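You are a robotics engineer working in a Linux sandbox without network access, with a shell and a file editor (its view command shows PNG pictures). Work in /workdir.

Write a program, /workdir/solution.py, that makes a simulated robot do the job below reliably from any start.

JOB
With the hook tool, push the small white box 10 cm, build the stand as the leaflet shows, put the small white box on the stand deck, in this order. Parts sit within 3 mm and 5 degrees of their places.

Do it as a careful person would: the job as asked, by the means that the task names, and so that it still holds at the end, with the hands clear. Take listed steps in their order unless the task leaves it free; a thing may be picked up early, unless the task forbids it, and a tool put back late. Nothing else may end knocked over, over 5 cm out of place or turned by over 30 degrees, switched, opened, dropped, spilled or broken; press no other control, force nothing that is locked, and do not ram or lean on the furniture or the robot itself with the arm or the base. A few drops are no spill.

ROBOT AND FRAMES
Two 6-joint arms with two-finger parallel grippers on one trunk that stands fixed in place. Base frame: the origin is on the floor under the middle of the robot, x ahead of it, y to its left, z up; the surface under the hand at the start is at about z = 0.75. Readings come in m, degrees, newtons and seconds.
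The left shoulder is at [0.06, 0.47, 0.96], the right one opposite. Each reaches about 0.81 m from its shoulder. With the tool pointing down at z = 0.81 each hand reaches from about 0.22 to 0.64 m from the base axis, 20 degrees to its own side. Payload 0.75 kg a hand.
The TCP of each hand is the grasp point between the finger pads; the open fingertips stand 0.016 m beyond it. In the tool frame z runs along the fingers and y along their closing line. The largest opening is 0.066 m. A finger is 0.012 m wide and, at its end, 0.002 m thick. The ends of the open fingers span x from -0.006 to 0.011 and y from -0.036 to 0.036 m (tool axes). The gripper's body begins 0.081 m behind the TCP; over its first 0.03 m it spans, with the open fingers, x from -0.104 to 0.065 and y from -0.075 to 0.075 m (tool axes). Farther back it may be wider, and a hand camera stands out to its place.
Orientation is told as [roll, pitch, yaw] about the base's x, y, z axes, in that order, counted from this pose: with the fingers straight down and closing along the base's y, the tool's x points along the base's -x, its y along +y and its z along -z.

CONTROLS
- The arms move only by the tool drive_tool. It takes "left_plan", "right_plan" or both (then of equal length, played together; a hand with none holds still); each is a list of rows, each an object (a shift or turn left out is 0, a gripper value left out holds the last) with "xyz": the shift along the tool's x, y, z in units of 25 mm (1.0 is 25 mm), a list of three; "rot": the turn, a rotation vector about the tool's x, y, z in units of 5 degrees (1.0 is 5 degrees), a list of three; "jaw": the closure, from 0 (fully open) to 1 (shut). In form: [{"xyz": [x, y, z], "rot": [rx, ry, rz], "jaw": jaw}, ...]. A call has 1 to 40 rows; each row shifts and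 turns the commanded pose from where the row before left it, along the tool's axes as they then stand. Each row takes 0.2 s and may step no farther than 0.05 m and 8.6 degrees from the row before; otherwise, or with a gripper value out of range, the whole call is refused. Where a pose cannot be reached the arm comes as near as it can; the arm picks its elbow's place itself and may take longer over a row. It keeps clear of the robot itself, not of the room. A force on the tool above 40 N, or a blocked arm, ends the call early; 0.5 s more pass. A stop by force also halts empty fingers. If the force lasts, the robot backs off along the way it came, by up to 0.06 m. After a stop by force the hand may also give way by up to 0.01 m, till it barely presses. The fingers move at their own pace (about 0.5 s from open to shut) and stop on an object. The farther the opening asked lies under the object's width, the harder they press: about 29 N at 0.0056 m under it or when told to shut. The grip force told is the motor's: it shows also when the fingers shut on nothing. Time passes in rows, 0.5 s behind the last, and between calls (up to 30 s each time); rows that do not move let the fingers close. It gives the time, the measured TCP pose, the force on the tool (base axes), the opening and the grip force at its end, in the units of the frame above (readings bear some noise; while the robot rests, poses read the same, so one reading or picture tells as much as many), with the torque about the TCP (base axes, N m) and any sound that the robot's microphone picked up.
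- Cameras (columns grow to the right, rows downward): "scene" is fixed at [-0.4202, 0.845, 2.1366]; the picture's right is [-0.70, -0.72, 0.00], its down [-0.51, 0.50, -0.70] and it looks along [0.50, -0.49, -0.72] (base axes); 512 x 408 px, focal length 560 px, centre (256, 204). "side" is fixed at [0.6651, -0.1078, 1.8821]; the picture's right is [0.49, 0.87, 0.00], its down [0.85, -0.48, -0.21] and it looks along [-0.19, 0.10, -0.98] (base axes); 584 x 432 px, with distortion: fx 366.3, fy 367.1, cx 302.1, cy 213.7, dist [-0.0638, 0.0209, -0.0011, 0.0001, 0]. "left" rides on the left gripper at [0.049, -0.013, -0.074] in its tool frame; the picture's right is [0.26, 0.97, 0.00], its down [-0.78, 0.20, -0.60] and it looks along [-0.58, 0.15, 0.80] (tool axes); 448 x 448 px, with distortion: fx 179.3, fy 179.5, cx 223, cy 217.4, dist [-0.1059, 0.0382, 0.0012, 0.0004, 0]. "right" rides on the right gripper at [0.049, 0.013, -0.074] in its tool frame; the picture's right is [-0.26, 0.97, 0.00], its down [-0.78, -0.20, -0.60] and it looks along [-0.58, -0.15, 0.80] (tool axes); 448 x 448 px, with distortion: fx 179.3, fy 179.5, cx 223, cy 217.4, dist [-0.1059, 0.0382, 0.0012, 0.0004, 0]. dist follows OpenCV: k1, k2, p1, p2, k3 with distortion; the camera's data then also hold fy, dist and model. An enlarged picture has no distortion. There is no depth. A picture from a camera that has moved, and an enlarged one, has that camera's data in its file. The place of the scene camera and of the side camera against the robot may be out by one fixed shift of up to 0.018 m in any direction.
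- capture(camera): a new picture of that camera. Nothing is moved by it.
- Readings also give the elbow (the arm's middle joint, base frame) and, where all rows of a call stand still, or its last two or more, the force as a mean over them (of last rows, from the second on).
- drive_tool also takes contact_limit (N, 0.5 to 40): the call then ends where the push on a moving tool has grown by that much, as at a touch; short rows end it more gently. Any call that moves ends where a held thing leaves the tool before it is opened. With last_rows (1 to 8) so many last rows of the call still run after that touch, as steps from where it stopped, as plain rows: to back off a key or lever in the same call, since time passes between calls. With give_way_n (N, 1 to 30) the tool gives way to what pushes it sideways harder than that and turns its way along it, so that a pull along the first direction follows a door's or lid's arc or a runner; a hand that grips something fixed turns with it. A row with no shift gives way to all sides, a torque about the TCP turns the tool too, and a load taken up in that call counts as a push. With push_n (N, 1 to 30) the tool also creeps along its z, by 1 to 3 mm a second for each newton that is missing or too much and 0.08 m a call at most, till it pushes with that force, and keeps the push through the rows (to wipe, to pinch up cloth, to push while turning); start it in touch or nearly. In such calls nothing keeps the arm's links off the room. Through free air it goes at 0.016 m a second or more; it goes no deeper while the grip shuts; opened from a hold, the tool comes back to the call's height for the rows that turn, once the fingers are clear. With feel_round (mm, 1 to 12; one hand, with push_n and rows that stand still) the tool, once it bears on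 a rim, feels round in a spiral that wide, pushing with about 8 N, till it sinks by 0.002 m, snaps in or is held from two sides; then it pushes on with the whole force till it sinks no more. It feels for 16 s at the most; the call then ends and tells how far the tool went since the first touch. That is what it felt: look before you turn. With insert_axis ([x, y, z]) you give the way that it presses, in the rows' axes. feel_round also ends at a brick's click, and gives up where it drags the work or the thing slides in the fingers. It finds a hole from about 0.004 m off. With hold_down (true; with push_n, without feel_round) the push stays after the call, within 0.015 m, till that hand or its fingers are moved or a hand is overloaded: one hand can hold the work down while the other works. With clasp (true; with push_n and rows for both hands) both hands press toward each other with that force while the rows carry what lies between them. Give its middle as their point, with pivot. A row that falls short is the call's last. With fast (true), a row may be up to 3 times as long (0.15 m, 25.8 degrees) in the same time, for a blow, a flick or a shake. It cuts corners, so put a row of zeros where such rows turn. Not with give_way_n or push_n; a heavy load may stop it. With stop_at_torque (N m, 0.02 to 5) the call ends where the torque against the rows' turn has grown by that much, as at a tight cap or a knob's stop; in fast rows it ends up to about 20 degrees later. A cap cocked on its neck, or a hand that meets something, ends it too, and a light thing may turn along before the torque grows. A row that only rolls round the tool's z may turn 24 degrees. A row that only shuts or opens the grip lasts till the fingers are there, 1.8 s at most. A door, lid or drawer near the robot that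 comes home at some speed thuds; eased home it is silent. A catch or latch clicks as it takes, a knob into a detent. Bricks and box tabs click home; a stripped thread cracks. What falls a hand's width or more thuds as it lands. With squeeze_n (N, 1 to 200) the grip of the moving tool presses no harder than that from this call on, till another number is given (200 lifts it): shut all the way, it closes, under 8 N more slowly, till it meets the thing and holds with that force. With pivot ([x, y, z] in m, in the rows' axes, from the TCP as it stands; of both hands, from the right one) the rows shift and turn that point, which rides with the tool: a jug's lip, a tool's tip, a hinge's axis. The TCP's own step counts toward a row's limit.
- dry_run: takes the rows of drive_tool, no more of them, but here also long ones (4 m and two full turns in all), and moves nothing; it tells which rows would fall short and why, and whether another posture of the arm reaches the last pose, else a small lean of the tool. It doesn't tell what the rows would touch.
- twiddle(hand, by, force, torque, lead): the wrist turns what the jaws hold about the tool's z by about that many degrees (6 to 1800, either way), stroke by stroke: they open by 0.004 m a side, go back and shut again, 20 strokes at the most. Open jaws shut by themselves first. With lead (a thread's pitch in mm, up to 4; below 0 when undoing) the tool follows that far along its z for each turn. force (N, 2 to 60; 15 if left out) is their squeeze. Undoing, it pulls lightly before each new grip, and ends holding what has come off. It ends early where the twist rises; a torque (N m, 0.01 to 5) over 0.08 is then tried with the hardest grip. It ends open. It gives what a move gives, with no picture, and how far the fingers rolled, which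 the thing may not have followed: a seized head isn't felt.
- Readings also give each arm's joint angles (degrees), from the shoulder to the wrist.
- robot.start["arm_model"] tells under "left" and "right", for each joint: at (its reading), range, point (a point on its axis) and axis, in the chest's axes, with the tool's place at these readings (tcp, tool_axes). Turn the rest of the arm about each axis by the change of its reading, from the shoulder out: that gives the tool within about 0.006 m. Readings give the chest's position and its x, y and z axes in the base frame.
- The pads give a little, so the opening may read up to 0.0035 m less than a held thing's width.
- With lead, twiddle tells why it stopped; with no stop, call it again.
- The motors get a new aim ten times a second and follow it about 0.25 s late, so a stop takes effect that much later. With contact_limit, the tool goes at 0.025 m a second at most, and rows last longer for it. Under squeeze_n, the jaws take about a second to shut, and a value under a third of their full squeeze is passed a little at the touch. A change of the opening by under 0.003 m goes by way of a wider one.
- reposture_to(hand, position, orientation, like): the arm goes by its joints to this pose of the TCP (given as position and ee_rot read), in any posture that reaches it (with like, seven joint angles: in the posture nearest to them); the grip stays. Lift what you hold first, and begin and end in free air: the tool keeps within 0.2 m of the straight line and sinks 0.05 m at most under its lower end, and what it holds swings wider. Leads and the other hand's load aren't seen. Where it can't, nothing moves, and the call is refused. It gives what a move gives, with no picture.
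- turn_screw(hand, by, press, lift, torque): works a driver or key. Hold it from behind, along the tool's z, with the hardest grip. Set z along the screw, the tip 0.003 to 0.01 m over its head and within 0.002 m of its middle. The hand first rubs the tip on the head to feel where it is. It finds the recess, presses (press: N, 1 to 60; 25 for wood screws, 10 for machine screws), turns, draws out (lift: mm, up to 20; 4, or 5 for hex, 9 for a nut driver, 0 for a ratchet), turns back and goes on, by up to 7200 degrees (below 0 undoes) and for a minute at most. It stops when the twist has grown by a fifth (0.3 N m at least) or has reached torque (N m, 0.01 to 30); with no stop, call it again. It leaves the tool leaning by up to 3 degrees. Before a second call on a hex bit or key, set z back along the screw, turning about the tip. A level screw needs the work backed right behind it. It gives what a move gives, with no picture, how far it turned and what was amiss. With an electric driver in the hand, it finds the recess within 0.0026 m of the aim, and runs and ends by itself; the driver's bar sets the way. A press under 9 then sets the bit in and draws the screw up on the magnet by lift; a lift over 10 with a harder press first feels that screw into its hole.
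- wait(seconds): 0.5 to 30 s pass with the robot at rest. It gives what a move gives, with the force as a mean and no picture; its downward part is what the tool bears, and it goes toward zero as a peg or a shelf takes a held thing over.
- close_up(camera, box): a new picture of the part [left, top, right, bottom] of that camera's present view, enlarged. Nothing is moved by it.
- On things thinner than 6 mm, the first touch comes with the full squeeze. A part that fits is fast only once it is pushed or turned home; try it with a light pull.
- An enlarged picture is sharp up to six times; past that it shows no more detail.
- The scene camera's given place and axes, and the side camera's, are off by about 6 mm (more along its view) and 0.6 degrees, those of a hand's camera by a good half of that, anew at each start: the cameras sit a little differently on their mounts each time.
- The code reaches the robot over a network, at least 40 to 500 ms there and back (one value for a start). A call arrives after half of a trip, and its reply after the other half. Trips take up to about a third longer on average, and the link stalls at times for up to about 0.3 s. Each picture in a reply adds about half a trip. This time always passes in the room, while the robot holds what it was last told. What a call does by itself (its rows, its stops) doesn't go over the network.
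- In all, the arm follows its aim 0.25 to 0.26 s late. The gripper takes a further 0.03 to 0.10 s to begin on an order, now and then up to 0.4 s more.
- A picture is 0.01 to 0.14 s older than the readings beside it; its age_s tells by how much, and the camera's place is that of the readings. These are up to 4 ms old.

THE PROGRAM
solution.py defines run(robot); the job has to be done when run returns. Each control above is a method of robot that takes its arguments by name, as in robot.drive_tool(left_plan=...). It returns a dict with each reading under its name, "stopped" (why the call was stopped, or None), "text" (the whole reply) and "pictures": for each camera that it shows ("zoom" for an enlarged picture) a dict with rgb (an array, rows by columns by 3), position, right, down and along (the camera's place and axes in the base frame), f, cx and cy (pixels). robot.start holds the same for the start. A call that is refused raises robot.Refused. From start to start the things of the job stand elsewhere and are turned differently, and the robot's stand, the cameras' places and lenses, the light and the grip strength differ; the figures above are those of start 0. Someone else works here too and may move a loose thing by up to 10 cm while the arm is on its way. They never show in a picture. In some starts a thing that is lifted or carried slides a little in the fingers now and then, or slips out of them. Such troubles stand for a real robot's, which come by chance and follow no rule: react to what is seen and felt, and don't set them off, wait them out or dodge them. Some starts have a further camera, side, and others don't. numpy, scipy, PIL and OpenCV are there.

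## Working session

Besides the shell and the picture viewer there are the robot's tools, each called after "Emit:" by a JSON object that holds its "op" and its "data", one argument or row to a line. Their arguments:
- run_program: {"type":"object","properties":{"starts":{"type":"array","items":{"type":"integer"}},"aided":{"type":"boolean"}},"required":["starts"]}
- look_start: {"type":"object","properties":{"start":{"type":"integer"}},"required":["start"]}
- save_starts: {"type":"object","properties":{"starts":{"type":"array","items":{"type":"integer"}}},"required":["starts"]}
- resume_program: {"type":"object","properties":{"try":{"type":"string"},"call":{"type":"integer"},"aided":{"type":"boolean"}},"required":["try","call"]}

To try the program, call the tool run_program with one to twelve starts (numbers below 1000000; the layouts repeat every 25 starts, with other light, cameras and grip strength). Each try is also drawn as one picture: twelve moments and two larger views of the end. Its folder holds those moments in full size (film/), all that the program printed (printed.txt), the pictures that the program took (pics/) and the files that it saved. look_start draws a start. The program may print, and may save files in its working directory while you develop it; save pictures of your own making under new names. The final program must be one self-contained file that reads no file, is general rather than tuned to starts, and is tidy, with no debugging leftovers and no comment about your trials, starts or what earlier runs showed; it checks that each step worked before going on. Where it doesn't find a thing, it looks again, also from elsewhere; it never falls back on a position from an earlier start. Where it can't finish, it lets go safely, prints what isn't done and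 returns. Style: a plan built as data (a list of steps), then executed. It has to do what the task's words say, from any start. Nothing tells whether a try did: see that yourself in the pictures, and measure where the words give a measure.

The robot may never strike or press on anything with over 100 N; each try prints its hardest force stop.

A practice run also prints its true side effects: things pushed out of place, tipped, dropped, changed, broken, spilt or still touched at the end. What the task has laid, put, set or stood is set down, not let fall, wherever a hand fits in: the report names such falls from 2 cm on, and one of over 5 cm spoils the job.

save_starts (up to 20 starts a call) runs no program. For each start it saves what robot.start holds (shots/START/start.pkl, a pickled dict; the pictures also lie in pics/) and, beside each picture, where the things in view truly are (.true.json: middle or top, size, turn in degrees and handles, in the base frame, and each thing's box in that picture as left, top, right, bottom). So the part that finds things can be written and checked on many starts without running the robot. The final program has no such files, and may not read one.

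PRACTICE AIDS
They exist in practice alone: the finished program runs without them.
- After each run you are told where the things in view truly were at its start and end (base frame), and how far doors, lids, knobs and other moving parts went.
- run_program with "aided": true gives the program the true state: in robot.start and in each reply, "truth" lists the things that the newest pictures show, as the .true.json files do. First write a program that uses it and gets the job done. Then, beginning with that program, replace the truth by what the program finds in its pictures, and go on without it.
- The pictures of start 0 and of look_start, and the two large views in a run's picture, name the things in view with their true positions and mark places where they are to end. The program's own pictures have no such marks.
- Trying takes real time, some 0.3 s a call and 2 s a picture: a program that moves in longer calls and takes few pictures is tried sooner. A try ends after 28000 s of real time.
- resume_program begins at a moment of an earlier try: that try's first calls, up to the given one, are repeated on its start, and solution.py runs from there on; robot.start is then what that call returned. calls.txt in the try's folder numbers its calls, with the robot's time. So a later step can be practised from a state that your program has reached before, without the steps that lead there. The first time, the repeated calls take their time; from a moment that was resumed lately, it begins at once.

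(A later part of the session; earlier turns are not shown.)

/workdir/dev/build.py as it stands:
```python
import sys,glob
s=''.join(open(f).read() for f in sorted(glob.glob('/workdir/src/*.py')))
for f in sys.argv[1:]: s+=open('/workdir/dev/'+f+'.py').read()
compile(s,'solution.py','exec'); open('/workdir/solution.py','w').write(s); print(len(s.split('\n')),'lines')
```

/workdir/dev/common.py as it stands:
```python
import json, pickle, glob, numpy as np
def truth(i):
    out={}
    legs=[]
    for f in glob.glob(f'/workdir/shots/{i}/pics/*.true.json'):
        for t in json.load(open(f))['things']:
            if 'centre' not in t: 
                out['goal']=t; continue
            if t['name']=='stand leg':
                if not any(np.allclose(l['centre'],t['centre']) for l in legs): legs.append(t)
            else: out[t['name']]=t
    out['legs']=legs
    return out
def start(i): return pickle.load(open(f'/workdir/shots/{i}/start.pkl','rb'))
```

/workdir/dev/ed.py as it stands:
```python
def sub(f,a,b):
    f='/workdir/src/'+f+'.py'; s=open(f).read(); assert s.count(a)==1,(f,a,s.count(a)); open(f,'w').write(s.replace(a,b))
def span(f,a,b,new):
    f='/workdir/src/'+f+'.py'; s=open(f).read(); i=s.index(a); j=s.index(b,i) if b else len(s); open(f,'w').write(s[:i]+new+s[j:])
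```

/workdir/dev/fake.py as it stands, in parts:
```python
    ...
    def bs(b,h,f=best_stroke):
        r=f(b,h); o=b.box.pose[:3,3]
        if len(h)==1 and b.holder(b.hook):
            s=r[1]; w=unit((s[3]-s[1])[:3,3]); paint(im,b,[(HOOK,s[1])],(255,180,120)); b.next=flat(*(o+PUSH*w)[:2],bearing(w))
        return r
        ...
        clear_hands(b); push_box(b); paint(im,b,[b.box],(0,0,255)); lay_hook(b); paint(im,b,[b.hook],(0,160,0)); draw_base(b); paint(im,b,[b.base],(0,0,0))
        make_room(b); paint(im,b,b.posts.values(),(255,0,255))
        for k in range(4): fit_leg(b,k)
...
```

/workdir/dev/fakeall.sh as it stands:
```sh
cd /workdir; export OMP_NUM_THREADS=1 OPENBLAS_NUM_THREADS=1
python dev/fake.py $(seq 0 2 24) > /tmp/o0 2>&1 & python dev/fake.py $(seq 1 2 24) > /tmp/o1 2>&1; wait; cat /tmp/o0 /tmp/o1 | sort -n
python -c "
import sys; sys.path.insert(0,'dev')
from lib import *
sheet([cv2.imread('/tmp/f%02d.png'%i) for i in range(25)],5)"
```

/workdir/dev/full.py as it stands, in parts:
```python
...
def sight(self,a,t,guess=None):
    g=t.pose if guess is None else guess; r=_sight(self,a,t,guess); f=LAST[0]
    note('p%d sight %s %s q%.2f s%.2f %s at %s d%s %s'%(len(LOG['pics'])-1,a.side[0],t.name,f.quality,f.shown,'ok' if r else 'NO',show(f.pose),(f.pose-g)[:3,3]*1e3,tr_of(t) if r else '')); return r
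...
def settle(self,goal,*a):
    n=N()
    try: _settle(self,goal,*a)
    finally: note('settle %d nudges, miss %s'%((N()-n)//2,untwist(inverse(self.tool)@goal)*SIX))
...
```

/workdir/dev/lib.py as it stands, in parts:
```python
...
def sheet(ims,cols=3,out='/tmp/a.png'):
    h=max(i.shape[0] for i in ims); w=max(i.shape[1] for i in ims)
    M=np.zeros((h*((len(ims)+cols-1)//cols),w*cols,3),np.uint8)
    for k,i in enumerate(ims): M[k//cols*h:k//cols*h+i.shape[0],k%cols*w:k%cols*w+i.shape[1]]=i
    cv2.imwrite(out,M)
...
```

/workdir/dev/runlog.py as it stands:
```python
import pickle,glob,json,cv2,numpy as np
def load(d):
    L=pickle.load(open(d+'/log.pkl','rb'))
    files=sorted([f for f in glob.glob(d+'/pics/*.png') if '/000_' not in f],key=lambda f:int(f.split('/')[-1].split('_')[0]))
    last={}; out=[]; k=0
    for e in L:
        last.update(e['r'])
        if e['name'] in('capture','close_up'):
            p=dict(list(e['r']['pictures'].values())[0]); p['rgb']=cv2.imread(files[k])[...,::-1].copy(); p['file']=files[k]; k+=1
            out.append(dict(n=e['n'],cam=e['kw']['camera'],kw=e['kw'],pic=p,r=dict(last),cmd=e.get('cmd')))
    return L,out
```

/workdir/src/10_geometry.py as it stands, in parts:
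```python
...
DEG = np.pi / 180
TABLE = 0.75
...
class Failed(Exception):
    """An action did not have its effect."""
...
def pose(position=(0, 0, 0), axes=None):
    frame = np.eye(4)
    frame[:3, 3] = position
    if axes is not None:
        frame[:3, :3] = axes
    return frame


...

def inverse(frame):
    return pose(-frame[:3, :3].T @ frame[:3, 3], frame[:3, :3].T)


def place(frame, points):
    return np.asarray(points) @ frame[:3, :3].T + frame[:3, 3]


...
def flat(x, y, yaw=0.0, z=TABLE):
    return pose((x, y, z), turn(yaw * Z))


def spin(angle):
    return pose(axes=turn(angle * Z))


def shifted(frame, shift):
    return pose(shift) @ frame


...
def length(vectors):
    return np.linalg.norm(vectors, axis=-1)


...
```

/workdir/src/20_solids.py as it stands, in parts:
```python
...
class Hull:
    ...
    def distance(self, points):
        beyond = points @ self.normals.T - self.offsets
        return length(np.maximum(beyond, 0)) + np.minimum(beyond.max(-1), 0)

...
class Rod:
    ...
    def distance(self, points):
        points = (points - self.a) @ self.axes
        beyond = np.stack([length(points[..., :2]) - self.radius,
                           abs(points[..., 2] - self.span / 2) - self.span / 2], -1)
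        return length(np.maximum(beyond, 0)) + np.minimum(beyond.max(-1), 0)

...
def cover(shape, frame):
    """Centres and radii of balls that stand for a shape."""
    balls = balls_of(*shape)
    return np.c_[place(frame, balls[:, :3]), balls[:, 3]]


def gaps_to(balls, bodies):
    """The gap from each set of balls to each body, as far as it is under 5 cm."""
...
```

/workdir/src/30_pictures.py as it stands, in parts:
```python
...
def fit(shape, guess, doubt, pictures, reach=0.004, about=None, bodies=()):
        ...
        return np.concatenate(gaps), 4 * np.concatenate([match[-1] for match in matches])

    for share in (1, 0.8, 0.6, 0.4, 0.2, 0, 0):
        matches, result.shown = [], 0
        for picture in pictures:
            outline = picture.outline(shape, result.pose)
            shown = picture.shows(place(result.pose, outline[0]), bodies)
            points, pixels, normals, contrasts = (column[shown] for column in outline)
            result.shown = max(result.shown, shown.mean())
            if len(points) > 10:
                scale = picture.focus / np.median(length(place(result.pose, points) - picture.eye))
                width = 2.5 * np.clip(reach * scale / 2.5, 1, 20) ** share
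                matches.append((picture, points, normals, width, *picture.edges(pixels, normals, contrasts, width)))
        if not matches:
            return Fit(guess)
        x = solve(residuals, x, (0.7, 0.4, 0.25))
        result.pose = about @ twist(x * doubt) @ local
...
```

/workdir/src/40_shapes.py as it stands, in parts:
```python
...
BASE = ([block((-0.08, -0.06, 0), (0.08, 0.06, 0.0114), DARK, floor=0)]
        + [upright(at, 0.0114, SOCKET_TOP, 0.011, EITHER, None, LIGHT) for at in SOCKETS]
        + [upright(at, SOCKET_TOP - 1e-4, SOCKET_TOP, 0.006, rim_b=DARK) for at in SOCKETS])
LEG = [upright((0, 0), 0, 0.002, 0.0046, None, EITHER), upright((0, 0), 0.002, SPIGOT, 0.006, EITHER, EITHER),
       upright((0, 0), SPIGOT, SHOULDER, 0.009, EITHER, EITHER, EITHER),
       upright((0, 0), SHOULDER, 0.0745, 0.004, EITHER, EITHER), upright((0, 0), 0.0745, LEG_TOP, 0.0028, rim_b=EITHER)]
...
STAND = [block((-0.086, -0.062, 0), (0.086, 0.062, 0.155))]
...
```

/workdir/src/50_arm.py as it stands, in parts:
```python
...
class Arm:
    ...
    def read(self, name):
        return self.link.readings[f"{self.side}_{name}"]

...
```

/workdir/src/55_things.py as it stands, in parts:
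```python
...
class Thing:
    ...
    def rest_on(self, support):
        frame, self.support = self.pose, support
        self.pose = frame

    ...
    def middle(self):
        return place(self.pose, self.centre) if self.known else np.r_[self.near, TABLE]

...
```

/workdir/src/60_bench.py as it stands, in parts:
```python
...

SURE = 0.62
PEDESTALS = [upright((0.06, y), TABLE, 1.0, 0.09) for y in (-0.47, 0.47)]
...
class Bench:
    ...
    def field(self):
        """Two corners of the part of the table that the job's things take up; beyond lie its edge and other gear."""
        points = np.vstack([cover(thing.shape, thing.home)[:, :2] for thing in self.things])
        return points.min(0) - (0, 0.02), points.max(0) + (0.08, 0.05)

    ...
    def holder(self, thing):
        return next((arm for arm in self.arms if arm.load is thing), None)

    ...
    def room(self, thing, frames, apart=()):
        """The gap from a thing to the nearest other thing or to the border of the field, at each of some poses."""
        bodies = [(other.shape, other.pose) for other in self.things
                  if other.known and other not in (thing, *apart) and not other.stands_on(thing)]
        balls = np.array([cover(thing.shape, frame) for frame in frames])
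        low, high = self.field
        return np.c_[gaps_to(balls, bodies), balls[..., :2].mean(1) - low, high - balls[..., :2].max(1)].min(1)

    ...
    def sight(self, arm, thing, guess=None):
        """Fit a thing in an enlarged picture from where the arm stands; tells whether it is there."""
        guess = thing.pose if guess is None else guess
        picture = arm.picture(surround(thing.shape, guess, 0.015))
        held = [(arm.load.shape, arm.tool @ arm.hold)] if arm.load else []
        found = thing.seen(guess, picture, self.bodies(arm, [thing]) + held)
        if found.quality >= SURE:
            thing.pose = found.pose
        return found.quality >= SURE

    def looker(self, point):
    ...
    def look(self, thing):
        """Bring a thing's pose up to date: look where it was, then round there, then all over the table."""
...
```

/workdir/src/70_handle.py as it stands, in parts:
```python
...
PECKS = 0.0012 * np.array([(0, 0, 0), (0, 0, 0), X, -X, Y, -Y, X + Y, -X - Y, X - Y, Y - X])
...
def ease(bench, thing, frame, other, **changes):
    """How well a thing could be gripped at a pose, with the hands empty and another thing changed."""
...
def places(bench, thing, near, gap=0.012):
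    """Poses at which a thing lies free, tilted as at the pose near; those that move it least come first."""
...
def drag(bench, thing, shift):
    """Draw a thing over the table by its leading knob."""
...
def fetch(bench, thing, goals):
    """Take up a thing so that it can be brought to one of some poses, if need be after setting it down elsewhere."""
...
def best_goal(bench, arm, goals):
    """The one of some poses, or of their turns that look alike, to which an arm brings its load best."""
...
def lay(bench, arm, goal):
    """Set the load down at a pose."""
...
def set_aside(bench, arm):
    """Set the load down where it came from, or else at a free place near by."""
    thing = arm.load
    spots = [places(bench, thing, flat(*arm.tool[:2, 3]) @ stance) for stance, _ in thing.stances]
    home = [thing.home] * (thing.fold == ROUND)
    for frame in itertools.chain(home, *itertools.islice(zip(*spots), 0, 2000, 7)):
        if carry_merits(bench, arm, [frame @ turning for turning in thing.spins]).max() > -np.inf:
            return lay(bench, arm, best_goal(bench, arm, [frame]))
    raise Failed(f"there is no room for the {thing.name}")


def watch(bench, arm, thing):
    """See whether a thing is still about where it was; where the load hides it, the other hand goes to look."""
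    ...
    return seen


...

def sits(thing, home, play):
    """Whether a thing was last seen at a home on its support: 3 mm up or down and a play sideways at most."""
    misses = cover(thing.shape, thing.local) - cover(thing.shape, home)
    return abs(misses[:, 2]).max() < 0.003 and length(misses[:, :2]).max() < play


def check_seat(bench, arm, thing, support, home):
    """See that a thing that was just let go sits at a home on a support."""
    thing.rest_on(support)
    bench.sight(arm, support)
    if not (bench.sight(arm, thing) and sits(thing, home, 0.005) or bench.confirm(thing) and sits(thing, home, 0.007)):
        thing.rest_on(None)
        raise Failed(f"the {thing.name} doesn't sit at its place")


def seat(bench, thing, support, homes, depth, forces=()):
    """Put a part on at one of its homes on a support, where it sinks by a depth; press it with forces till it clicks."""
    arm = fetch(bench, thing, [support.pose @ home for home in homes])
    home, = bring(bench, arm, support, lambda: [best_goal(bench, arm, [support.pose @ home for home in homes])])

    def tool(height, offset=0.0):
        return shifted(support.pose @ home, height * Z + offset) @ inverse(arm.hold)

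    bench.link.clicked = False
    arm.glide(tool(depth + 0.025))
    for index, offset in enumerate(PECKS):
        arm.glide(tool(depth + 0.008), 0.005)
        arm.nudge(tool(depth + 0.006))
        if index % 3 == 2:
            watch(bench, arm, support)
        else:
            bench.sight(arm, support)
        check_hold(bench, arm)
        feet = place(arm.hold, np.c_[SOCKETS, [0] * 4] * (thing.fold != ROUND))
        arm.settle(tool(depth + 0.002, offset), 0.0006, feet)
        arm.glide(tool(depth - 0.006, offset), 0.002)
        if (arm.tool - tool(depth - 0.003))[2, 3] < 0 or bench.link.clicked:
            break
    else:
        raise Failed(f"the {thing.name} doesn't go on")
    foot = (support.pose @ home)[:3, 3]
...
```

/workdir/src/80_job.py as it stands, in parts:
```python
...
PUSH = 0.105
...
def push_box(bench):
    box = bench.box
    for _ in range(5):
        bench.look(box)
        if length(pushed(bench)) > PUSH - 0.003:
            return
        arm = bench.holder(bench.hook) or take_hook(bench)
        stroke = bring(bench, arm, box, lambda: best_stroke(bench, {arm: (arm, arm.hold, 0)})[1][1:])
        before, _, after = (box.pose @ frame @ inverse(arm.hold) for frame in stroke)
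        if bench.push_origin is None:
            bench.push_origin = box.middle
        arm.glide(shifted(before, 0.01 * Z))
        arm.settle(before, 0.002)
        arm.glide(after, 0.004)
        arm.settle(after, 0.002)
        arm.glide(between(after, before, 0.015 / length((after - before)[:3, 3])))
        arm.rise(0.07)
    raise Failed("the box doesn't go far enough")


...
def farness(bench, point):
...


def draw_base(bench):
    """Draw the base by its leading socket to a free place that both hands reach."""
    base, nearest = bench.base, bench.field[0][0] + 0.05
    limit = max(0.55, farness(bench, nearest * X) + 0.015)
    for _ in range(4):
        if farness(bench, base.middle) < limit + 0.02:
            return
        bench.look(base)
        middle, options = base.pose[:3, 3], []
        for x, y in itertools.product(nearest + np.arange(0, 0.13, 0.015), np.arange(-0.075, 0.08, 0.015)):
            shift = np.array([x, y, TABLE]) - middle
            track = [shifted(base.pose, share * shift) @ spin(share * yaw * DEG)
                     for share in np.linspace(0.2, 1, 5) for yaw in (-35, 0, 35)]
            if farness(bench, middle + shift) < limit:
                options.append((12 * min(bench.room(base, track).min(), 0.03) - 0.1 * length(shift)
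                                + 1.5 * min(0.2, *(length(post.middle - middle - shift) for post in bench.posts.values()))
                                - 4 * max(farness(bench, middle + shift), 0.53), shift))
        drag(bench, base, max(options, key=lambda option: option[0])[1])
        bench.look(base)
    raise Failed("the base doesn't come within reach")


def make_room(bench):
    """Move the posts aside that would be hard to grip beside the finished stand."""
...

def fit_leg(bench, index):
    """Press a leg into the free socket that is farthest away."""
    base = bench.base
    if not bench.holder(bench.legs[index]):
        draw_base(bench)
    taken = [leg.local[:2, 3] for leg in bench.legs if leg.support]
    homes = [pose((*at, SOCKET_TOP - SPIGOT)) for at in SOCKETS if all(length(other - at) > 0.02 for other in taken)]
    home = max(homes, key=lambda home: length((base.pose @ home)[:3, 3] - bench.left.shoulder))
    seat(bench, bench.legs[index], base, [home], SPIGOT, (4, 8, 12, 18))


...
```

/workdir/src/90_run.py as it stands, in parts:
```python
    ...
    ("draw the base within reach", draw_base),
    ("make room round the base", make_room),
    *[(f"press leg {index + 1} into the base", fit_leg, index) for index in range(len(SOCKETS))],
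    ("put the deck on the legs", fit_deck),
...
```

```bash
cd /workdir/dev && cat > /tmp/e.py <<'EOF'
from ed import *
sub('10_geometry','''def inverse(frame):
    return pose(-frame[:3, :3].T @ frame[:3, 3], frame[:3, :3].T)
''','''def inverse(frame):
    return np.linalg.inv(frame)
''')
sub('30_pictures','result.shown = max(result.shown, shown.mean())','result.shown = max(result.shown, shown.sum() / max(len(shown), 1))')
sub('60_bench','''        if found.quality >= SURE:
            thing.pose = found.pose
        return found.quality >= SURE
''','''        moved = length(place(found.pose, thing.centre) - place(guess, thing.centre))
        there = found.quality >= (SURE if moved > 0.003 or not thing.known else LIKELY)
        if there:
            thing.pose = found.pose
        return there
''')
sub('60_bench','SURE = 0.62','SURE, LIKELY = 0.62, 0.5')
span('70_handle','def sits(','def seat(','''def sits(thing, home, play):
    """Whether a thing was last seen at a home on its support: 3 mm up or down and a play sideways at most."""
    balls = cover(thing.shape, thing.local)
    misses = min((balls - cover(thing.shape, home @ turning) for turning in thing.spins), key=np.linalg.norm)
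    return abs(misses[:, 2]).max() < 0.003 and length(misses[:, :2]).max() < play


def check_seat(bench, arm, thing, support, home):
    """See that a thing that was just let go sits at a home on a support; in doubt, look again from farther off."""
    thing.rest_on(support)
    bench.sight(arm, support)
    if bench.sight(arm, thing) and sits(thing, home, 0.005):
        return
    thing.local = home
    for each in (support, thing):
        bench.look(each)
    thing.rest_on(support)
    if not sits(thing, home, 0.007):
        thing.rest_on(None)
        raise Failed(f"the {thing.name} doesn't sit at its place")


''')
sub('70_handle','''        if index % 3 == 2:
            watch(bench, arm, support)
        else:
            bench.sight(arm, support)
''','''        if not watch(bench, arm, support):
            raise Failed(f"the {support.name} isn't seen where it was")
''')
sub('70_handle','for index, offset in enumerate(PECKS):','for offset in PECKS:')
sub('70_handle','''    """Set the load down where it came from, or else at a free place near by."""
    thing = arm.load
    spots = [places(bench, thing, flat(*arm.tool[:2, 3]) @ stance) for stance, _ in thing.stances]
''','''    """Set the load down where it came from, or else at a free place near by; a leg stands only in its tray."""
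    thing = arm.load
    stances = thing.stances[1:] if thing.shape is LEG else thing.stances
    spots = [places(bench, thing, flat(*arm.tool[:2, 3]) @ stance) for stance, _ in stances]
''')
sub('80_job','before, _, after = (box.pose','before, midway, after = (box.pose')
sub('80_job','''        arm.settle(after, 0.002)
''','''        box.pose = shifted(box.pose, 2 * (after - midway)[:3, 3])
        arm.settle(after, 0.002)
''')
EOF
PYTHONPATH=. python /tmp/e.py; cd /workdir; awk '$1>140 && $1<345' runs/016_start27/notes.txt | grep -v took | cut -c1-140; echo;  awk '$1>730 && $1<842' runs/016_start37/notes.txt | grep -v took | cut -c1-140
```

```text
143 p43 sight l hook q0.84 s1.00 ok at [570.3 514.1 778.0] [-1.2 1.6 -82.5] d[-0.4 -0.9 1.1] err[-2.8 6.3 -0.6] y-84 t1
143 take hook l46 leeway 14
147 p44 sight l hook q0.91 s0.42 ok at [571.3 515.5 775.3] [-1.2 0.7 -83.1] d[1.0 1.4 -2.7] err[-3.6 6.7 0.1] y-84 t1
153 settle 2 nudges, miss [-0.4 0.2 0.5 -0.1 -0.0 -0.1]
156 p45 hold l hook q0.75 w39.4 [1.1 -0.2 -1.3 1.2 0.2 -1.2] err[-2.3 5.2 3.4] y-84 t1
159 p46 hold l hook q0.76 w39.4 [0.7 0.1 -0.7 1.6 0.4 -0.3] err[-4.7 5.0 7.5] y169 t17
160 p47 sight l box q0.71 s0.73 ok at [704.6 273.0 749.7] [-0.3 -0.1 80.2] d[1.2 -0.8 -0.1] err[-0.6 6.0 -0.3] y-101 t0
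163 settle 1 nudges, miss [-0.8 -0.5 -2.8 -0.0 -0.3 -0.0]
168 settle 2 nudges, miss [-1.2 -0.7 -2.6 0.0 -0.4 -0.1]
171 p48 sight l box q0.00 s0.00 NO at [704.6 273.0 749.7] [-0.3 -0.1 80.2] d[0.0 0.0 0.0] 
174 p49 sight r box q0.11 s0.78 NO at [704.3 272.2 749.7] [-0.3 -0.1 80.2] d[-0.3 -0.8 -0.0] 
177 p50 sight r box q0.06 s0.66 NO at [707.1 276.8 749.8] [-0.2 -0.1 78.6] d[2.6 3.8 0.0] 
182 p51 seek box at [704.4 273.0]: 1
185 p52 sight r box q0.88 s1.00 ok at [602.2 290.6 748.6] [0.0 0.3 80.2] d[0.6 0.6 -0.1] err[-2.8 4.8 -1.4] y-101 t0
185 pushed 103.7
185 == lay the hook down (440 s)
190 p53 hold l hook q0.76 w39.4 [-0.5 0.0 0.6 0.1 -2.0 -0.2] err[-5.5 6.5 5.4] y157 t4
195 settle 2 nudges, miss [-0.1 0.4 -0.5 -0.1 -0.2 0.3]
196 release hook at [848.5 409.0 780.6] [-0.4 2.0 158.0] w39.4
202 p54 sight l hook q0.89 s0.86 ok at [849.8 407.4 773.8] [-0.2 0.5 157.6] d[1.2 -1.6 -6.8] err[-3.8 5.5 0.8] y157 t1
202 == draw the base within reach (476 s)
207 p55 sight r base q0.85 s1.00 ok at [447.9 -101.7 750.0] [0.1 -0.0 125.2] d[-0.0 -0.3 0.0] err[1.9 2.3 1.5] y-56 t0
207 take base r207 leeway 30
211 p56 sight r base q0.83 s0.96 ok at [448.2 -101.5 749.9] [0.0 -0.1 125.3] d[0.3 0.3 -0.2] err[2.3 2.5 1.3] y-56 t0
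215 settle 1 nudges, miss [1.0 0.2 0.9 -0.1 0.2 0.1]
217 release base at [355.7 -13.6 748.0] [-0.4 1.1 124.2] w21.4
223 p57 sight r base q0.21 s1.00 NO at [355.5 -13.4 748.1] [-0.4 1.0 123.5] d[-0.3 0.2 0.2] 
226 p58 sight r base q0.23 s1.00 NO at [355.1 -9.8 748.3] [-0.4 1.0 127.2] d[-0.7 3.8 0.4] 
229 p59 seek base at [355.5 -13.5]: 1
232 p60 sight r base q0.91 s0.93 ok at [345.0 -31.9 749.9] [0.2 0.1 106.0] d[-0.1 -0.7 -0.1] err[1.1 1.2 1.4] y-75 t0
233 p61 sight r base q0.91 s0.93 ok at [345.0 -31.9 749.9] [0.3 0.2 106.0] d[0.0 -0.0 0.0] err[1.1 1.1 1.4] y-75 t0
233 take base r210 leeway 26
237 p62 sight r base q0.88 s0.78 ok at [345.5 -31.8 749.4] [0.1 0.1 105.9] d[0.5 0.2 -0.5] err[1.6 1.3 0.9] y-75 t0
245 settle 3 nudges, miss [-0.3 0.2 -0.2 -0.0 -0.0 -0.2]
247 release base at [297.9 5.9 750.3] [-0.9 1.2 104.9] w21.1
253 p63 sight r base q0.91 s1.00 ok at [295.4 4.0 750.2] [-0.3 0.5 103.7] d[-2.5 -1.9 -0.1] err[0.2 1.1 1.6] y-77 t0
253 == make room round the base (566 s)
256 p64 sight r green post q0.00 s1.00 NO at [311.5 -82.4 748.5] [0.1 -0.2 -0.0] d[-2.9 7.4 -0.2] 
259 p65 sight r green post q0.00 s0.00 NO at [314.4 -89.8 748.7] [-0.2 -0.2 -0.0] d[0.0 0.0 0.0] 
262 p66 seek green post at [314.3 -89.7]: 2
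265 p67 sight r green post q0.97 s1.00 ok at [260.2 -98.9 749.2] [0.0 0.1 0.0] d[0.1 1.3 1.0] err[2.2 1.1 -0.3] y8 t0
265 take green post r1 leeway 18
269 p68 sight r green post q0.93 s1.00 ok at [259.7 -98.9 749.4] [-0.4 0.2 0.0] d[-0.5 -0.0 0.3] err[1.8 1.3 -0.1] y8 t0
273 settle 1 nudges, miss [0.4 0.2 0.4 -0.1 0.1 -0.1]
276 p69 hold r green post q0.80 w14.6 [0.0 -0.0 -0.8 -0.2 -0.1 0.0] err[2.5 1.3 -0.5] y8 t0
279 p70 hold r green post q0.84 w14.6 [-0.0 -0.0 0.0 0.0 0.0 -0.0] err[3.0 2.5 -0.4] y-7 t1
282 settle 1 nudges, miss [-0.1 0.1 0.1 -0.0 -0.1 0.1]
283 release green post at [377.7 -151.9 749.8] [0.0 -0.3 -15.0] w14.6
289 p71 sight r green post q0.96 s1.00 ok at [377.3 -151.6 749.2] [-0.4 0.3 -15.0] d[-0.4 0.3 -0.6] err[2.5 2.6 -0.3] y-7 t0
289 == press leg 1 into the base (635 s)
294 p72 sight l leg q0.90 s0.83 ok at [304.7 356.1 755.3] [2.0 1.5 0.2] d[-0.1 -0.2 -0.2] err[-4.3 2.8 -0.6] y-83 t0
294 take leg l0 leeway 29
298 p73 sight l leg q0.83 s0.84 ok at [307.5 356.5 755.6] [2.2 -1.7 -0.5] d[2.8 0.4 0.3] err[-3.6 3.1 -0.3] y-83 t0
304 settle 2 nudges, miss [-0.8 -0.5 -0.4 0.0 -0.1 0.2]
307 p74 hold l leg q0.88 w16.7 [-0.7 -0.0 -0.5 -0.3 -1.9 0.0] err[-3.8 2.4 -0.6] y-84 t0
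310 p75 hold l leg q0.83 w16.7 [0.1 0.0 -0.1 0.1 -0.1 -0.0] err[0.9 2.3 0.1] y-10 t1
311 p76 sight l base q0.91 s0.49 ok at [294.7 3.9 749.7] [-0.3 0.3 103.9] d[-0.7 -0.1 -0.4] err[-0.4 1.0 1.2] y-77 t0
316 p77 sight l base q0.93 s0.44 ok at [294.9 3.8 749.5] [-0.3 0.1 103.8] d[0.2 -0.1 -0.2] err[-0.2 0.8 1.0] y-77 t0
317 p78 hold l leg q0.77 w16.7 [-0.1 0.0 0.1 0.1 0.3 -0.0] err[1.1 1.9 -0.1] y-10 t1
321 settle 2 nudges, miss [-0.5 0.4 -0.6 -0.0 -0.1 0.1]
324   TEXT 324 heard: snap
324 press 4 dz 0.4 clicked True
325 press 2 dz 0.0 clicked True
325 release leg at [344.2 -37.6 764.2] [-0.3 -0.2 73.8] w16.7
329 p79 sight l base q0.90 s0.42 ok at [294.8 4.2 749.7] [-0.2 0.0 104.0] d[-0.0 0.4 0.2] err[-0.2 1.2 1.2] y-77 t0
330 p80 sight l leg q0.80 s0.84 ok at [342.6 -35.1 763.6] [2.4 -1.9 74.0] d[-1.7 2.1 -0.7] err[0.8 2.3 -0.3] y-9 t0
330 sits leg True dz 0.4 xy 2.5
330 == press leg 2 into the base (702 s)
333 p81 sight l leg q0.80 s0.86 ok at [413.7 366.8 756.0] [-1.3 1.7 0.4] d[-2.1 -3.8 0.1] err[-4.2 2.7 0.1] y-83 t0
333 take leg l0 leeway 28
337 p82 sight l leg q0.76 s0.86 ok at [416.7 366.3 756.1] [-2.1 -1.4 1.0] d[3.1 -0.5 0.2] err[-3.2 2.7 0.2] y-83 t0

732   TEXT 732 heard: snap
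732 press 4 dz 0.5 clicked True
733 press 2 dz 0.0 clicked True
733 release leg at [311.9 62.4 764.4] [0.1 1.1 -145.9] w16.6
737 p180 sight l base q0.82 s0.56 ok at [309.8 -2.3 749.6] [-0.2 -0.3 124.9] d[0.2 0.2 -0.1] err[0.8 0.7 1.1] y125 t0
738 p181 sight l leg q0.80 s0.82 ok at [313.7 64.4 764.0] [-0.7 3.4 -148.0] d[1.6 1.8 -0.4] err[1.0 1.8 0.1] y-135 t0
738 sits leg True dz 0.1 xy 3.3
738 == put the deck on the legs (1606 s)
743 p182 sight r deck q0.82 s1.00 ok at [429.6 -239.4 762.7] [2.5 -0.7 -166.3] d[-0.1 -0.1 -0.5] err[1.6 0.3 -1.3] y-167 t2
743 take deck r22 leeway 35
747 p183 sight r deck q0.78 s0.68 ok at [429.7 -239.1 763.4] [2.7 -0.8 -166.3] d[0.1 0.3 0.7] err[1.8 0.7 -0.6] y-167 t2
751 settle 1 nudges, miss [0.4 -0.2 -0.5 0.0 0.0 -0.2]
754 p184 hold r deck q0.78 w9.4 [0.2 0.6 -0.4 0.3 -0.5 -0.4] err[1.6 1.2 -1.0] y-167 t3
757 p185 hold r deck q0.80 w9.4 [-0.1 -0.0 -0.1 0.2 0.2 0.1] err[1.4 1.1 0.6] y124 t1
758 p186 sight r base q0.00 s0.00 NO at [309.8 -2.3 749.6] [-0.2 -0.3 124.9] d[0.0 0.0 0.0] 
761 p187 sight l base q0.80 s0.56 ok at [309.7 -2.7 749.6] [-0.2 -0.2 125.0] d[-0.1 -0.5 0.0] err[0.7 0.2 1.1] y125 t0
768 p188 sight r base q0.00 s0.00 NO at [309.7 -2.7 749.6] [-0.2 -0.2 125.0] d[0.0 0.0 0.0] 
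769 p189 hold r deck q0.83 w9.4 [0.0 0.0 0.0 0.3 -0.1 0.1] err[1.3 1.1 0.3] y124 t1
779 settle 5 nudges, miss [-0.3 -0.2 0.2 0.1 -0.1 0.2]
782 press 2 dz 0.1 clicked False
782 release deck at [309.9 -2.6 834.3] [-0.5 -0.2 124.8] w9.4
786 p190 sight r base q0.00 s0.00 NO at [309.7 -2.7 749.6] [-0.2 -0.2 125.0] d[0.0 0.0 0.0] 
787 p191 sight r deck q0.83 s0.72 ok at [310.0 -3.7 833.3] [0.3 -0.2 124.7] d[0.1 -1.1 -1.0] err[1.1 0.3 0.3] y124 t0
787 sits deck True dz 1.7 xy 1.0
787 == press the red post on its pin (1698 s)
790 p192 sight r red post q0.96 s1.00 ok at [291.9 -269.9 753.3] [0.4 0.3 0.0] d[0.5 -0.3 0.1] err[2.1 -0.1 -0.7] y-90 t0
790 take red post r0 leeway 28
795 p193 sight r red post q0.93 s1.00 ok at [291.5 -269.7 753.5] [0.0 -0.2 0.0] d[-0.4 0.2 0.2] err[1.4 0.3 -0.5] y-90 t0
801 settle 2 nudges, miss [-0.4 0.2 -0.3 0.0 -0.3 -0.1]
804 p194 hold r red post q0.87 w14.6 [0.0 0.2 -0.5 0.1 -0.3 -0.0] err[1.9 0.2 -0.1] y-90 t0
807 p195 hold r red post q0.88 w14.6 [0.0 -0.0 0.1 -0.0 0.1 0.0] err[1.7 0.7 0.4] y140 t0
808 p196 sight r deck q0.84 s0.67 ok at [309.6 -3.8 832.1] [-0.4 -0.3 125.0] d[-0.4 -0.1 -1.2] err[0.6 0.0 -0.9] y124 t0
813 p197 sight r deck q0.73 s0.53 ok at [309.7 -3.4 832.6] [-0.1 -0.3 125.0] d[0.0 0.4 0.5] err[0.7 0.5 -0.4] y124 t0
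814 p198 hold r red post q0.84 w14.6 [0.0 -0.0 0.0 -0.0 -0.0 0.0] err[2.3 0.5 -0.1] y140 t1
816 settle 1 nudges, miss [0.6 0.1 0.6 -0.1 0.2 -0.0]
821 p199 sight r deck q0.68 s0.53 ok at [310.1 -3.3 832.9] [-0.1 -0.3 125.0] d[0.4 0.1 0.3] err[1.1 0.6 -0.1] y124 t0
822 p200 hold r red post q0.87 w14.6 [-0.0 -0.0 0.1 0.0 0.1 -0.0] err[1.1 -0.1 0.2] y140 t1
828 settle 3 nudges, miss [0.2 0.6 -0.1 -0.1 0.0 0.1]
831   TEXT 831 heard: snap
831 press 2 dz 0.6 clicked True
832 press 2 dz -0.0 clicked True
832 release red post at [311.5 -92.4 840.9] [-0.6 0.4 -130.8] w14.6
836 p201 sight r deck q0.77 s0.69 ok at [309.9 -3.0 832.9] [0.1 0.0 124.8] d[-0.2 0.3 0.0] err[0.9 0.0 -0.2] y125 t0
837 p202 sight r red post q0.71 s1.00 ok at [308.6 -93.6 844.4] [-2.9 -4.2 -131.1] d[-2.6 -1.6 2.8] err[1.3 0.1 -1.3] y139 t0
837 sits red post False dz 4.4 xy 2.3
840 p203 sight r red post q0.67 s1.00 ok at [306.9 -93.8 862.1] [-2.0 -3.4 -131.4] d[-1.7 -0.2 17.9] err[-1.5 -0.2 -9.5] y139 t0
840 sits red post False dz 32.2 xy 4.2
840 Trying to press the red post on its pin: the red post doesn't sit at its place.
841 p204 sight r red post q0.21 s1.00 NO at [302.0 -97.8 861.9] [-2.0 -3.4 -127.2] d[-4.9 -4.0 0.2] 
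```

```bash
cd /workdir/dev && cat > /tmp/e.py <<'EOF'
from ed import *
span('80_job','def draw_base(','def fit_leg(','''def base_track(bench, shift):
    """Poses through which the base may swing while it is drawn."""
    return [shifted(bench.base.pose, share * shift) @ spin(share * yaw * DEG)
            for share in np.linspace(0.2, 1, 5) for yaw in (-35, 0, 35)]


def base_shift(bench):
    """The shift that takes the base to a free place that both hands reach; zero if they reach it already."""
    base, nearest = bench.base, bench.field[0][0] + 0.05
    limit, options = max(0.55, farness(bench, nearest * X) + 0.015), []
    if farness(bench, base.middle) < limit + 0.02:
        return np.zeros(3)
    bench.look(base)
    for x, y in itertools.product(nearest + np.arange(0, 0.13, 0.015), np.arange(-0.075, 0.08, 0.015)):
        spot = np.array([x, y, TABLE])
        shift = spot - base.pose[:3, 3]
        if farness(bench, spot) < limit:
            options.append((12 * min(bench.room(base, base_track(bench, shift)).min(), 0.03) - 0.1 * length(shift)
                            + 1.5 * min(0.2, *(length(post.middle - spot) for post in bench.posts.values()))
                            - 4 * max(farness(bench, spot), 0.53), shift))
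    return max(options, key=lambda option: option[0])[1]


def hinders(bench, post, shift):
    """Whether a post is in the way of the base's shift or, with none, would be hard to grip beside the stand."""
    if shift.any():
        return min(distance(post.middle, BASE, frame) for frame in base_track(bench, shift)) < post.radius
    return ease(bench, post, post.pose, bench.base, shape=STAND) < ease(bench, post, post.pose, bench.base) - 0.4


def move_post(bench, post):
    base = bench.base
    spots = (frame for frame in places(bench, post, post.home, 0.035) if frame[1, 3] < min(base.middle[1], 0) - 0.15)
    spot = max(itertools.islice(spots, 8), key=lambda frame: ease(bench, post, frame, base, shape=STAND))
    arm = fetch(bench, post, [spot])
    lay(bench, arm, best_goal(bench, arm, [spot]))
    bench.look(post)
    post.home = post.pose


def draw_base(bench):
    """Draw the base by its leading socket to where both hands reach it, moving posts out of its way."""
    for _ in range(5):
        shift = base_shift(bench)
        for post in bench.posts.values():
            if bench.holder(post) or hinders(bench, post, shift):
                move_post(bench, post)
        if not shift.any():
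            return
        drag(bench, bench.base, shift)
        bench.look(bench.base)
    raise Failed("the base doesn't come within reach")


''')
sub('90_run','''    ("make room round the base", make_room),
''','')
sub('80_job','return min(distance(post.middle, BASE, frame) for frame in base_track(bench, shift)) < post.radius',
 'return gaps_to(cover(post.shape, post.pose), [(BASE, frame) for frame in base_track(bench, shift)]).min() < 0.005')
s=open('fake.py').read().replace('make_room(b); ',''); open('fake.py','w').write(s)
EOF
PYTHONPATH=. python /tmp/e.py; cd /workdir; bash dev/fakeall.sh | cut -c1-110; grep -c FAILED /tmp/o0 /tmp/o1;  python dev/build.py tail full
```

```text
0 24s rows 1725 hook:l36/15>14 base:r60/16>26 leg:l0/26>22 leg:l0/30>24 leg:l1/24>27 leg:l0/26>31 deck:r7/21>2
1 34s rows 1856 hook:l36/17>16 base:r144/24>25 leg:l0/25>24 leg:l0/29>25 leg:l1/25>32 leg:l1/26>28 deck:r7/30>
2 41s rows 2167 hook:l46/15>18 gree:r1/20>26 base:r18/27>25 leg:l0/29>24 leg:l0/30>19 leg:l1/25>30 leg:l1/25>2
3 26s rows 2029 hook:l51/5>5 base:r54/20>27 leg:l0/26>18 leg:l0/27>24 leg:l0/26>25 leg:l1/25>32 deck:r25/31>26
4 28s rows 2027 hook:l46/8>9 base:l111/24>24 leg:l0/29>25 leg:l1/25>28 leg:l1/24>32 leg:l1/25>25 deck:r25/24>2
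5 31s rows 1814 hook:l41/7>7 base:l45/23>28 leg:l0/31>24 leg:l1/26>26 leg:l1/26>32 leg:l1/25>25 deck:r7/24>38 
6 24s rows 1822 hook:l35/18>18 base:l111/29>19 leg:l0/27>22 leg:l1/20>22 leg:l1/24>30 leg:l1/24>28 deck:r7/30>
7 36s rows 2144 hook:l46/13>4 gree:r1/20>25 base:l3/20>19 leg:l0/30>25 leg:l1/25>25 leg:l1/25>29 leg:l1/25>25 
8 21s rows 1889 hook:l26/22>18 base:r135/24>21 leg:l0/28>24 leg:l1/25>27 leg:l1/25>32 leg:l1/24>25 deck:r7/31>
9 25s rows 1876 hook:l40/5>9 base:l123/25>22 leg:l0/32>23 leg:l1/20>25 leg:l1/24>32 leg:l1/25>28 deck:r22/30>3
10 31s rows 1974 hook:l41/6>9 base:r204/21>27 leg:l0/30>25 leg:l1/24>28 leg:l1/25>29 leg:l1/24>23 deck:r7/33>3
11 26s rows 1892 hook:l36/13>13 base:l0/24>22 leg:l0/28>24 leg:l0/25>26 leg:l1/25>29 leg:l1/24>27 deck:r7/25>3
12 32s rows 1909 hook:l41/12>11 base:r207/24>27 leg:l0/31>24 leg:l1/23>20 leg:l1/25>28 leg:l1/26>27 deck:r22/3
13 27s rows 1740 hook:l36/14>14 base:l99/24>21 leg:l0/27>24 leg:l1/26>28 leg:l0/27>24 leg:l1/25>27 deck:r22/23
14 28s rows 2031 hook:l41/13>8 base:r60/23>27 leg:l0/29>24 leg:l0/31>25 leg:l1/25>32 leg:l1/26>31 deck:r22/27>
15 32s rows 2193 hook:l46/5>11 gree:r0/26>18 blue:r1/24>25 base:l42/25>28 leg:l0/30>26 leg:l1/25>32 leg:l1/25>
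16 41s rows 1988 hook:l37/15>15 base:l45/28>26 leg:l0/24>25 leg:l1/25>32 leg:l1/26>31 leg:l1/25>23 deck:r22/26
17 21s rows 604 hook:l46/16>11 base:l84/26>16 leg:l0/27>22 FAILED no hand can reach the leg @['fit_leg', 'seat
18 39s rows 1926 hook:l37/18>11 base:l180/28>26 leg:l0/29>27 leg:l1/24>24 leg:l1/24>25 leg:l1/24>25 deck:r7/26
19 34s rows 1795 hook:l36/16>16 base:l183/26>26 leg:l0/29>26 leg:l1/25>26 leg:l1/26>27 leg:l1/25>24 deck:r7/23
20 29s rows 1825 hook:l40/7>7 base:l99/19>22 leg:l0/28>24 leg:l1/22>27 leg:l0/29>25 leg:l1/25>27 deck:r22/24>3
21 33s rows 1835 hook:l46/7>7 base:l84/24>19 leg:l0/27>24 leg:l0/25>24 leg:l1/25>30 leg:l1/25>26 deck:r24/8>31
22 40s rows 1922 hook:l47/9>8 base:l45/21>27 leg:l0/30>27 leg:l1/25>31 leg:l1/25>31 leg:l1/25>23 deck:r22/10>3
23 32s rows 1772 hook:l36/12>12 base:l180/25>27 leg:l0/28>23 leg:l1/18>26 leg:l1/26>31 leg:l1/25>26 deck:r22/3
24 29s rows 2053 hook:l41/14>3 base:r54/27>23 leg:l0/32>24 leg:l1/20>28 leg:l0/26>26 leg:l1/26>27 deck:r22/29>
/tmp/o0:2
/tmp/o1:1
1933 lines
```

View /tmp/a.png

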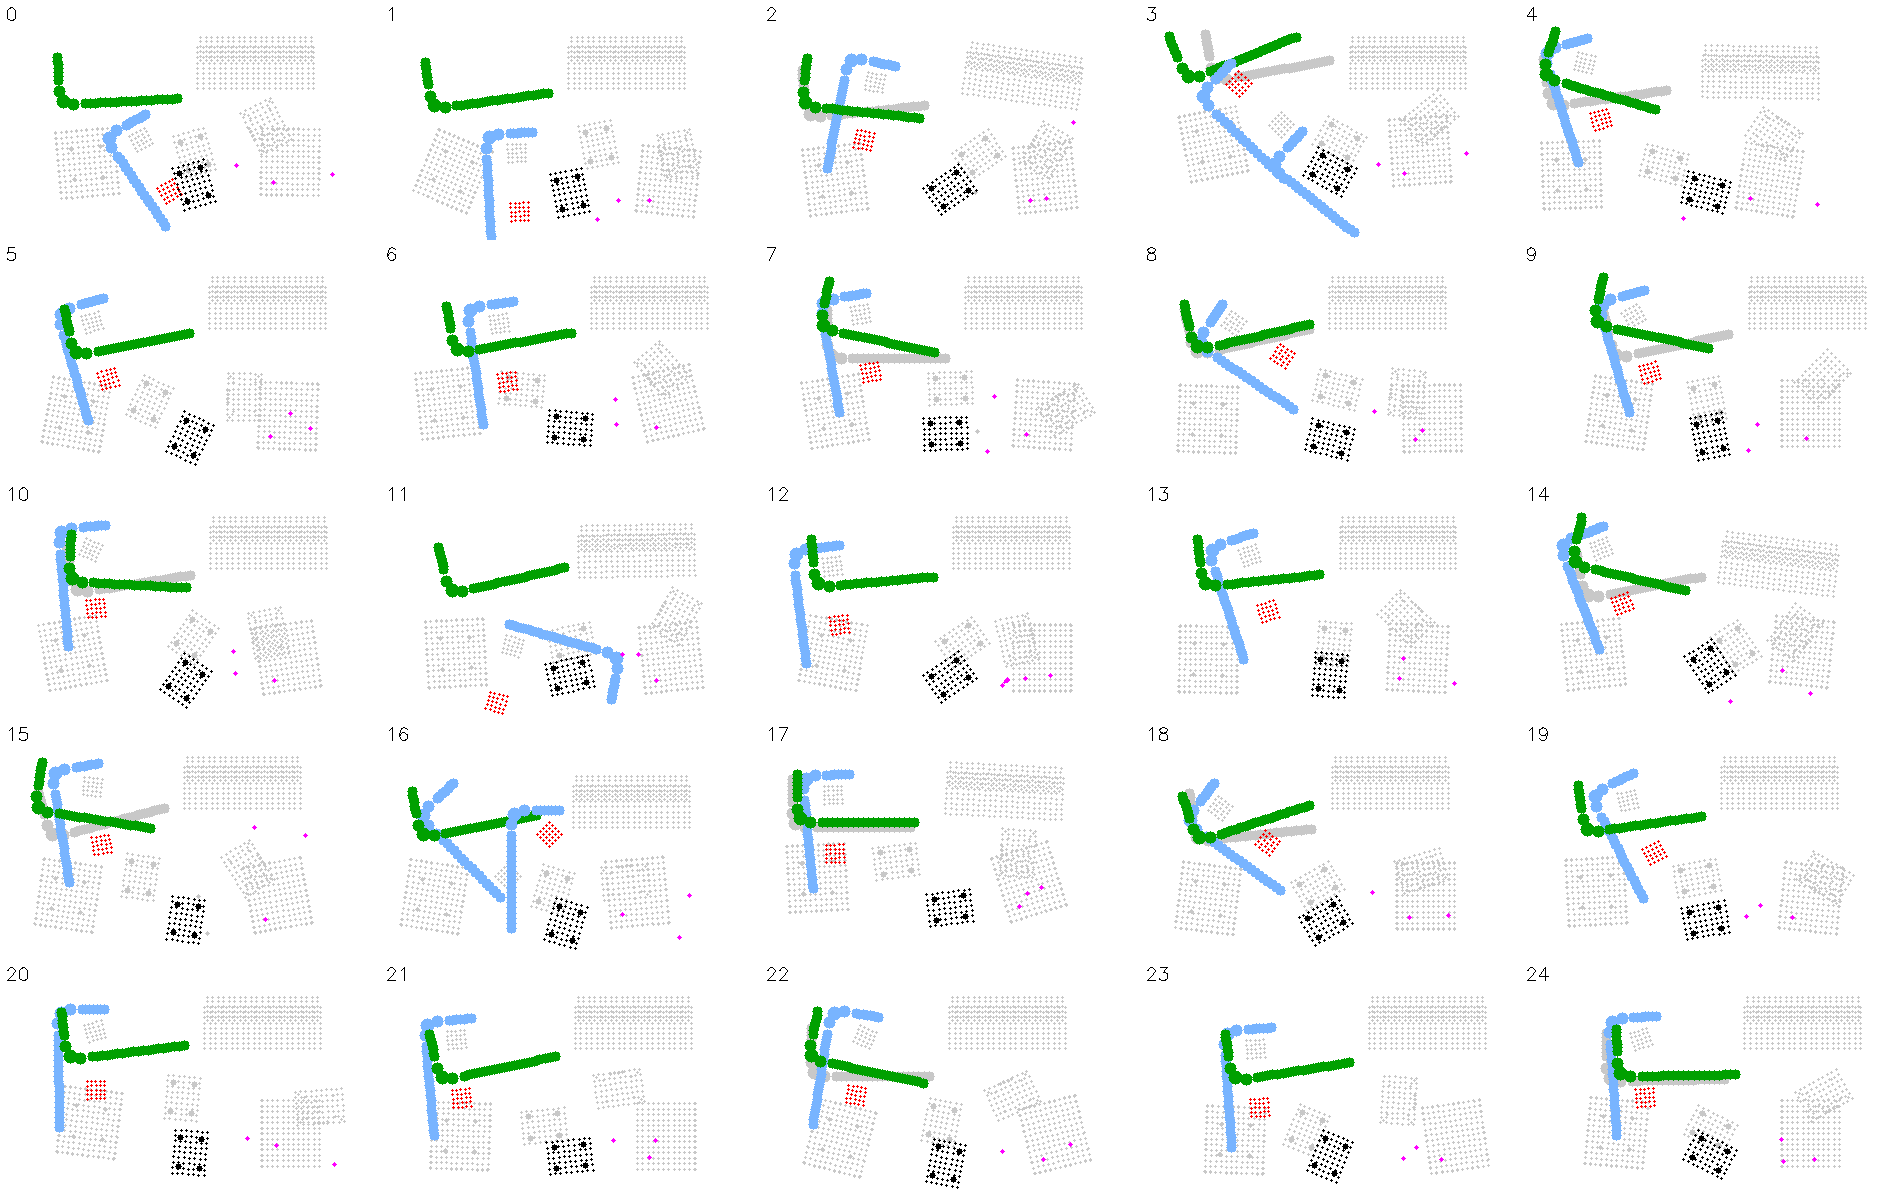

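```bash
cd /workdir/dev && cat > /tmp/e.py <<'EOF'
from ed import *
span('80_job','def hinders(','def draw_base(','''def track_gap(bench, post, frame, shift):
    return gaps_to(cover(post.shape, frame), [(BASE, each) for each in base_track(bench, shift)]).min()


def hinders(bench, post, shift):
    """Whether a post is in the way of the base's shift or, with none, would be hard to grip beside the stand."""
    if shift.any():
        return track_gap(bench, post, post.pose, shift) < 0.005
    return ease(bench, post, post.pose, bench.base, shape=STAND) < ease(bench, post, post.pose, bench.base) - 0.4


def move_post(bench, post, shift):
    """Set a post down at a free place that is clear of the base's way."""
    spots = (frame for frame in places(bench, post, post.home, 0.025) if track_gap(bench, post, frame, shift) > 0.035)
    stand = {"shape": STAND, "local": shifted(bench.base.pose, shift)}
    spot = max(itertools.islice(spots, 8), key=lambda frame: ease(bench, post, frame, bench.base, **stand))
    arm = fetch(bench, post, [spot])
    lay(bench, arm, best_goal(bench, arm, [spot]))
    bench.look(post)
    post.home = post.pose


''')
sub('80_job','move_post(bench, post)\n','move_post(bench, post, shift)\n')
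s=open('fake.py').read().replace('(o+PUSH*w)','(o)'); open('fake.py','w').write(s)
EOF
PYTHONPATH=. python /tmp/e.py; cd /workdir; export OMP_NUM_THREADS=1; (python dev/fake.py 2 17 16 & python dev/fake.py 15 7 3; wait) | cut -c1-250; python -c "
import sys; sys.path.insert(0,'dev')
from lib import *
sheet([cv2.imread('/tmp/f%02d.png'%i) for i in (2,3,7,15,16,17)],3)"; python dev/build.py tail full
```

```text
2 40s rows 2278 hook:l46/15>2 gree:l0/18>22 base:r18/27>25 leg:l0/29>24 leg:l0/30>19 leg:l1/25>30 leg:l1/25>29 deck:r7/32>34 red :r0/26>25 gree:l0/22>27 blue:r0/25>25 box:l0/20>25 hook:l47/7>6
15 42s rows 2166 hook:l46/5>9 gree:r1/24>22 blue:r1/24>24 base:l42/25>28 leg:l0/30>26 leg:l1/25>32 leg:l1/25>32 leg:l1/25>24 deck:r22/28>36 red :r0/28>25 gree:r0/24>26 blue:r1/19>25 box:l0/10>38 hook:l17/23>15
17 35s rows 1945 hook:l46/16>1 base:l84/26>16 leg:l0/27>22 leg:l0/26>24 leg:l1/24>32 leg:l1/26>28 deck:r7/16>30 red :r0/28>25 gree:r0/26>25 blue:r0/28>22 box:l1/12>24 hook:l13/3>22
7 37s rows 2098 hook:l46/13>16 gree:r1/20>19 base:l3/20>19 leg:l0/30>26 leg:l1/25>26 leg:l1/25>28 leg:l1/25>24 deck:r7/28>29 red :r0/29>27 gree:r0/24>26 blue:r0/35>23 box:l0/14>26 hook:l8/11>19
3 21s rows 1796 hook:l51/5>5 base:r54/20>27 leg:l0/26>18 leg:l0/27>24 leg:l0/26>25 leg:l1/25>32 deck:r25/31>26 red :r0/25>17 gree:r1/21>38 blue:r1/25>36 box:l0/11>27
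16 30s rows 1803 hook:l37/15>15 base:l45/28>26 leg:l0/24>25 leg:l1/25>32 leg:l1/26>31 leg:l1/25>23 deck:r22/26>37 red :r0/25>24 gree:r0/27>29 blue:r0/13>31 box:l0/22>39
1938 lines
```

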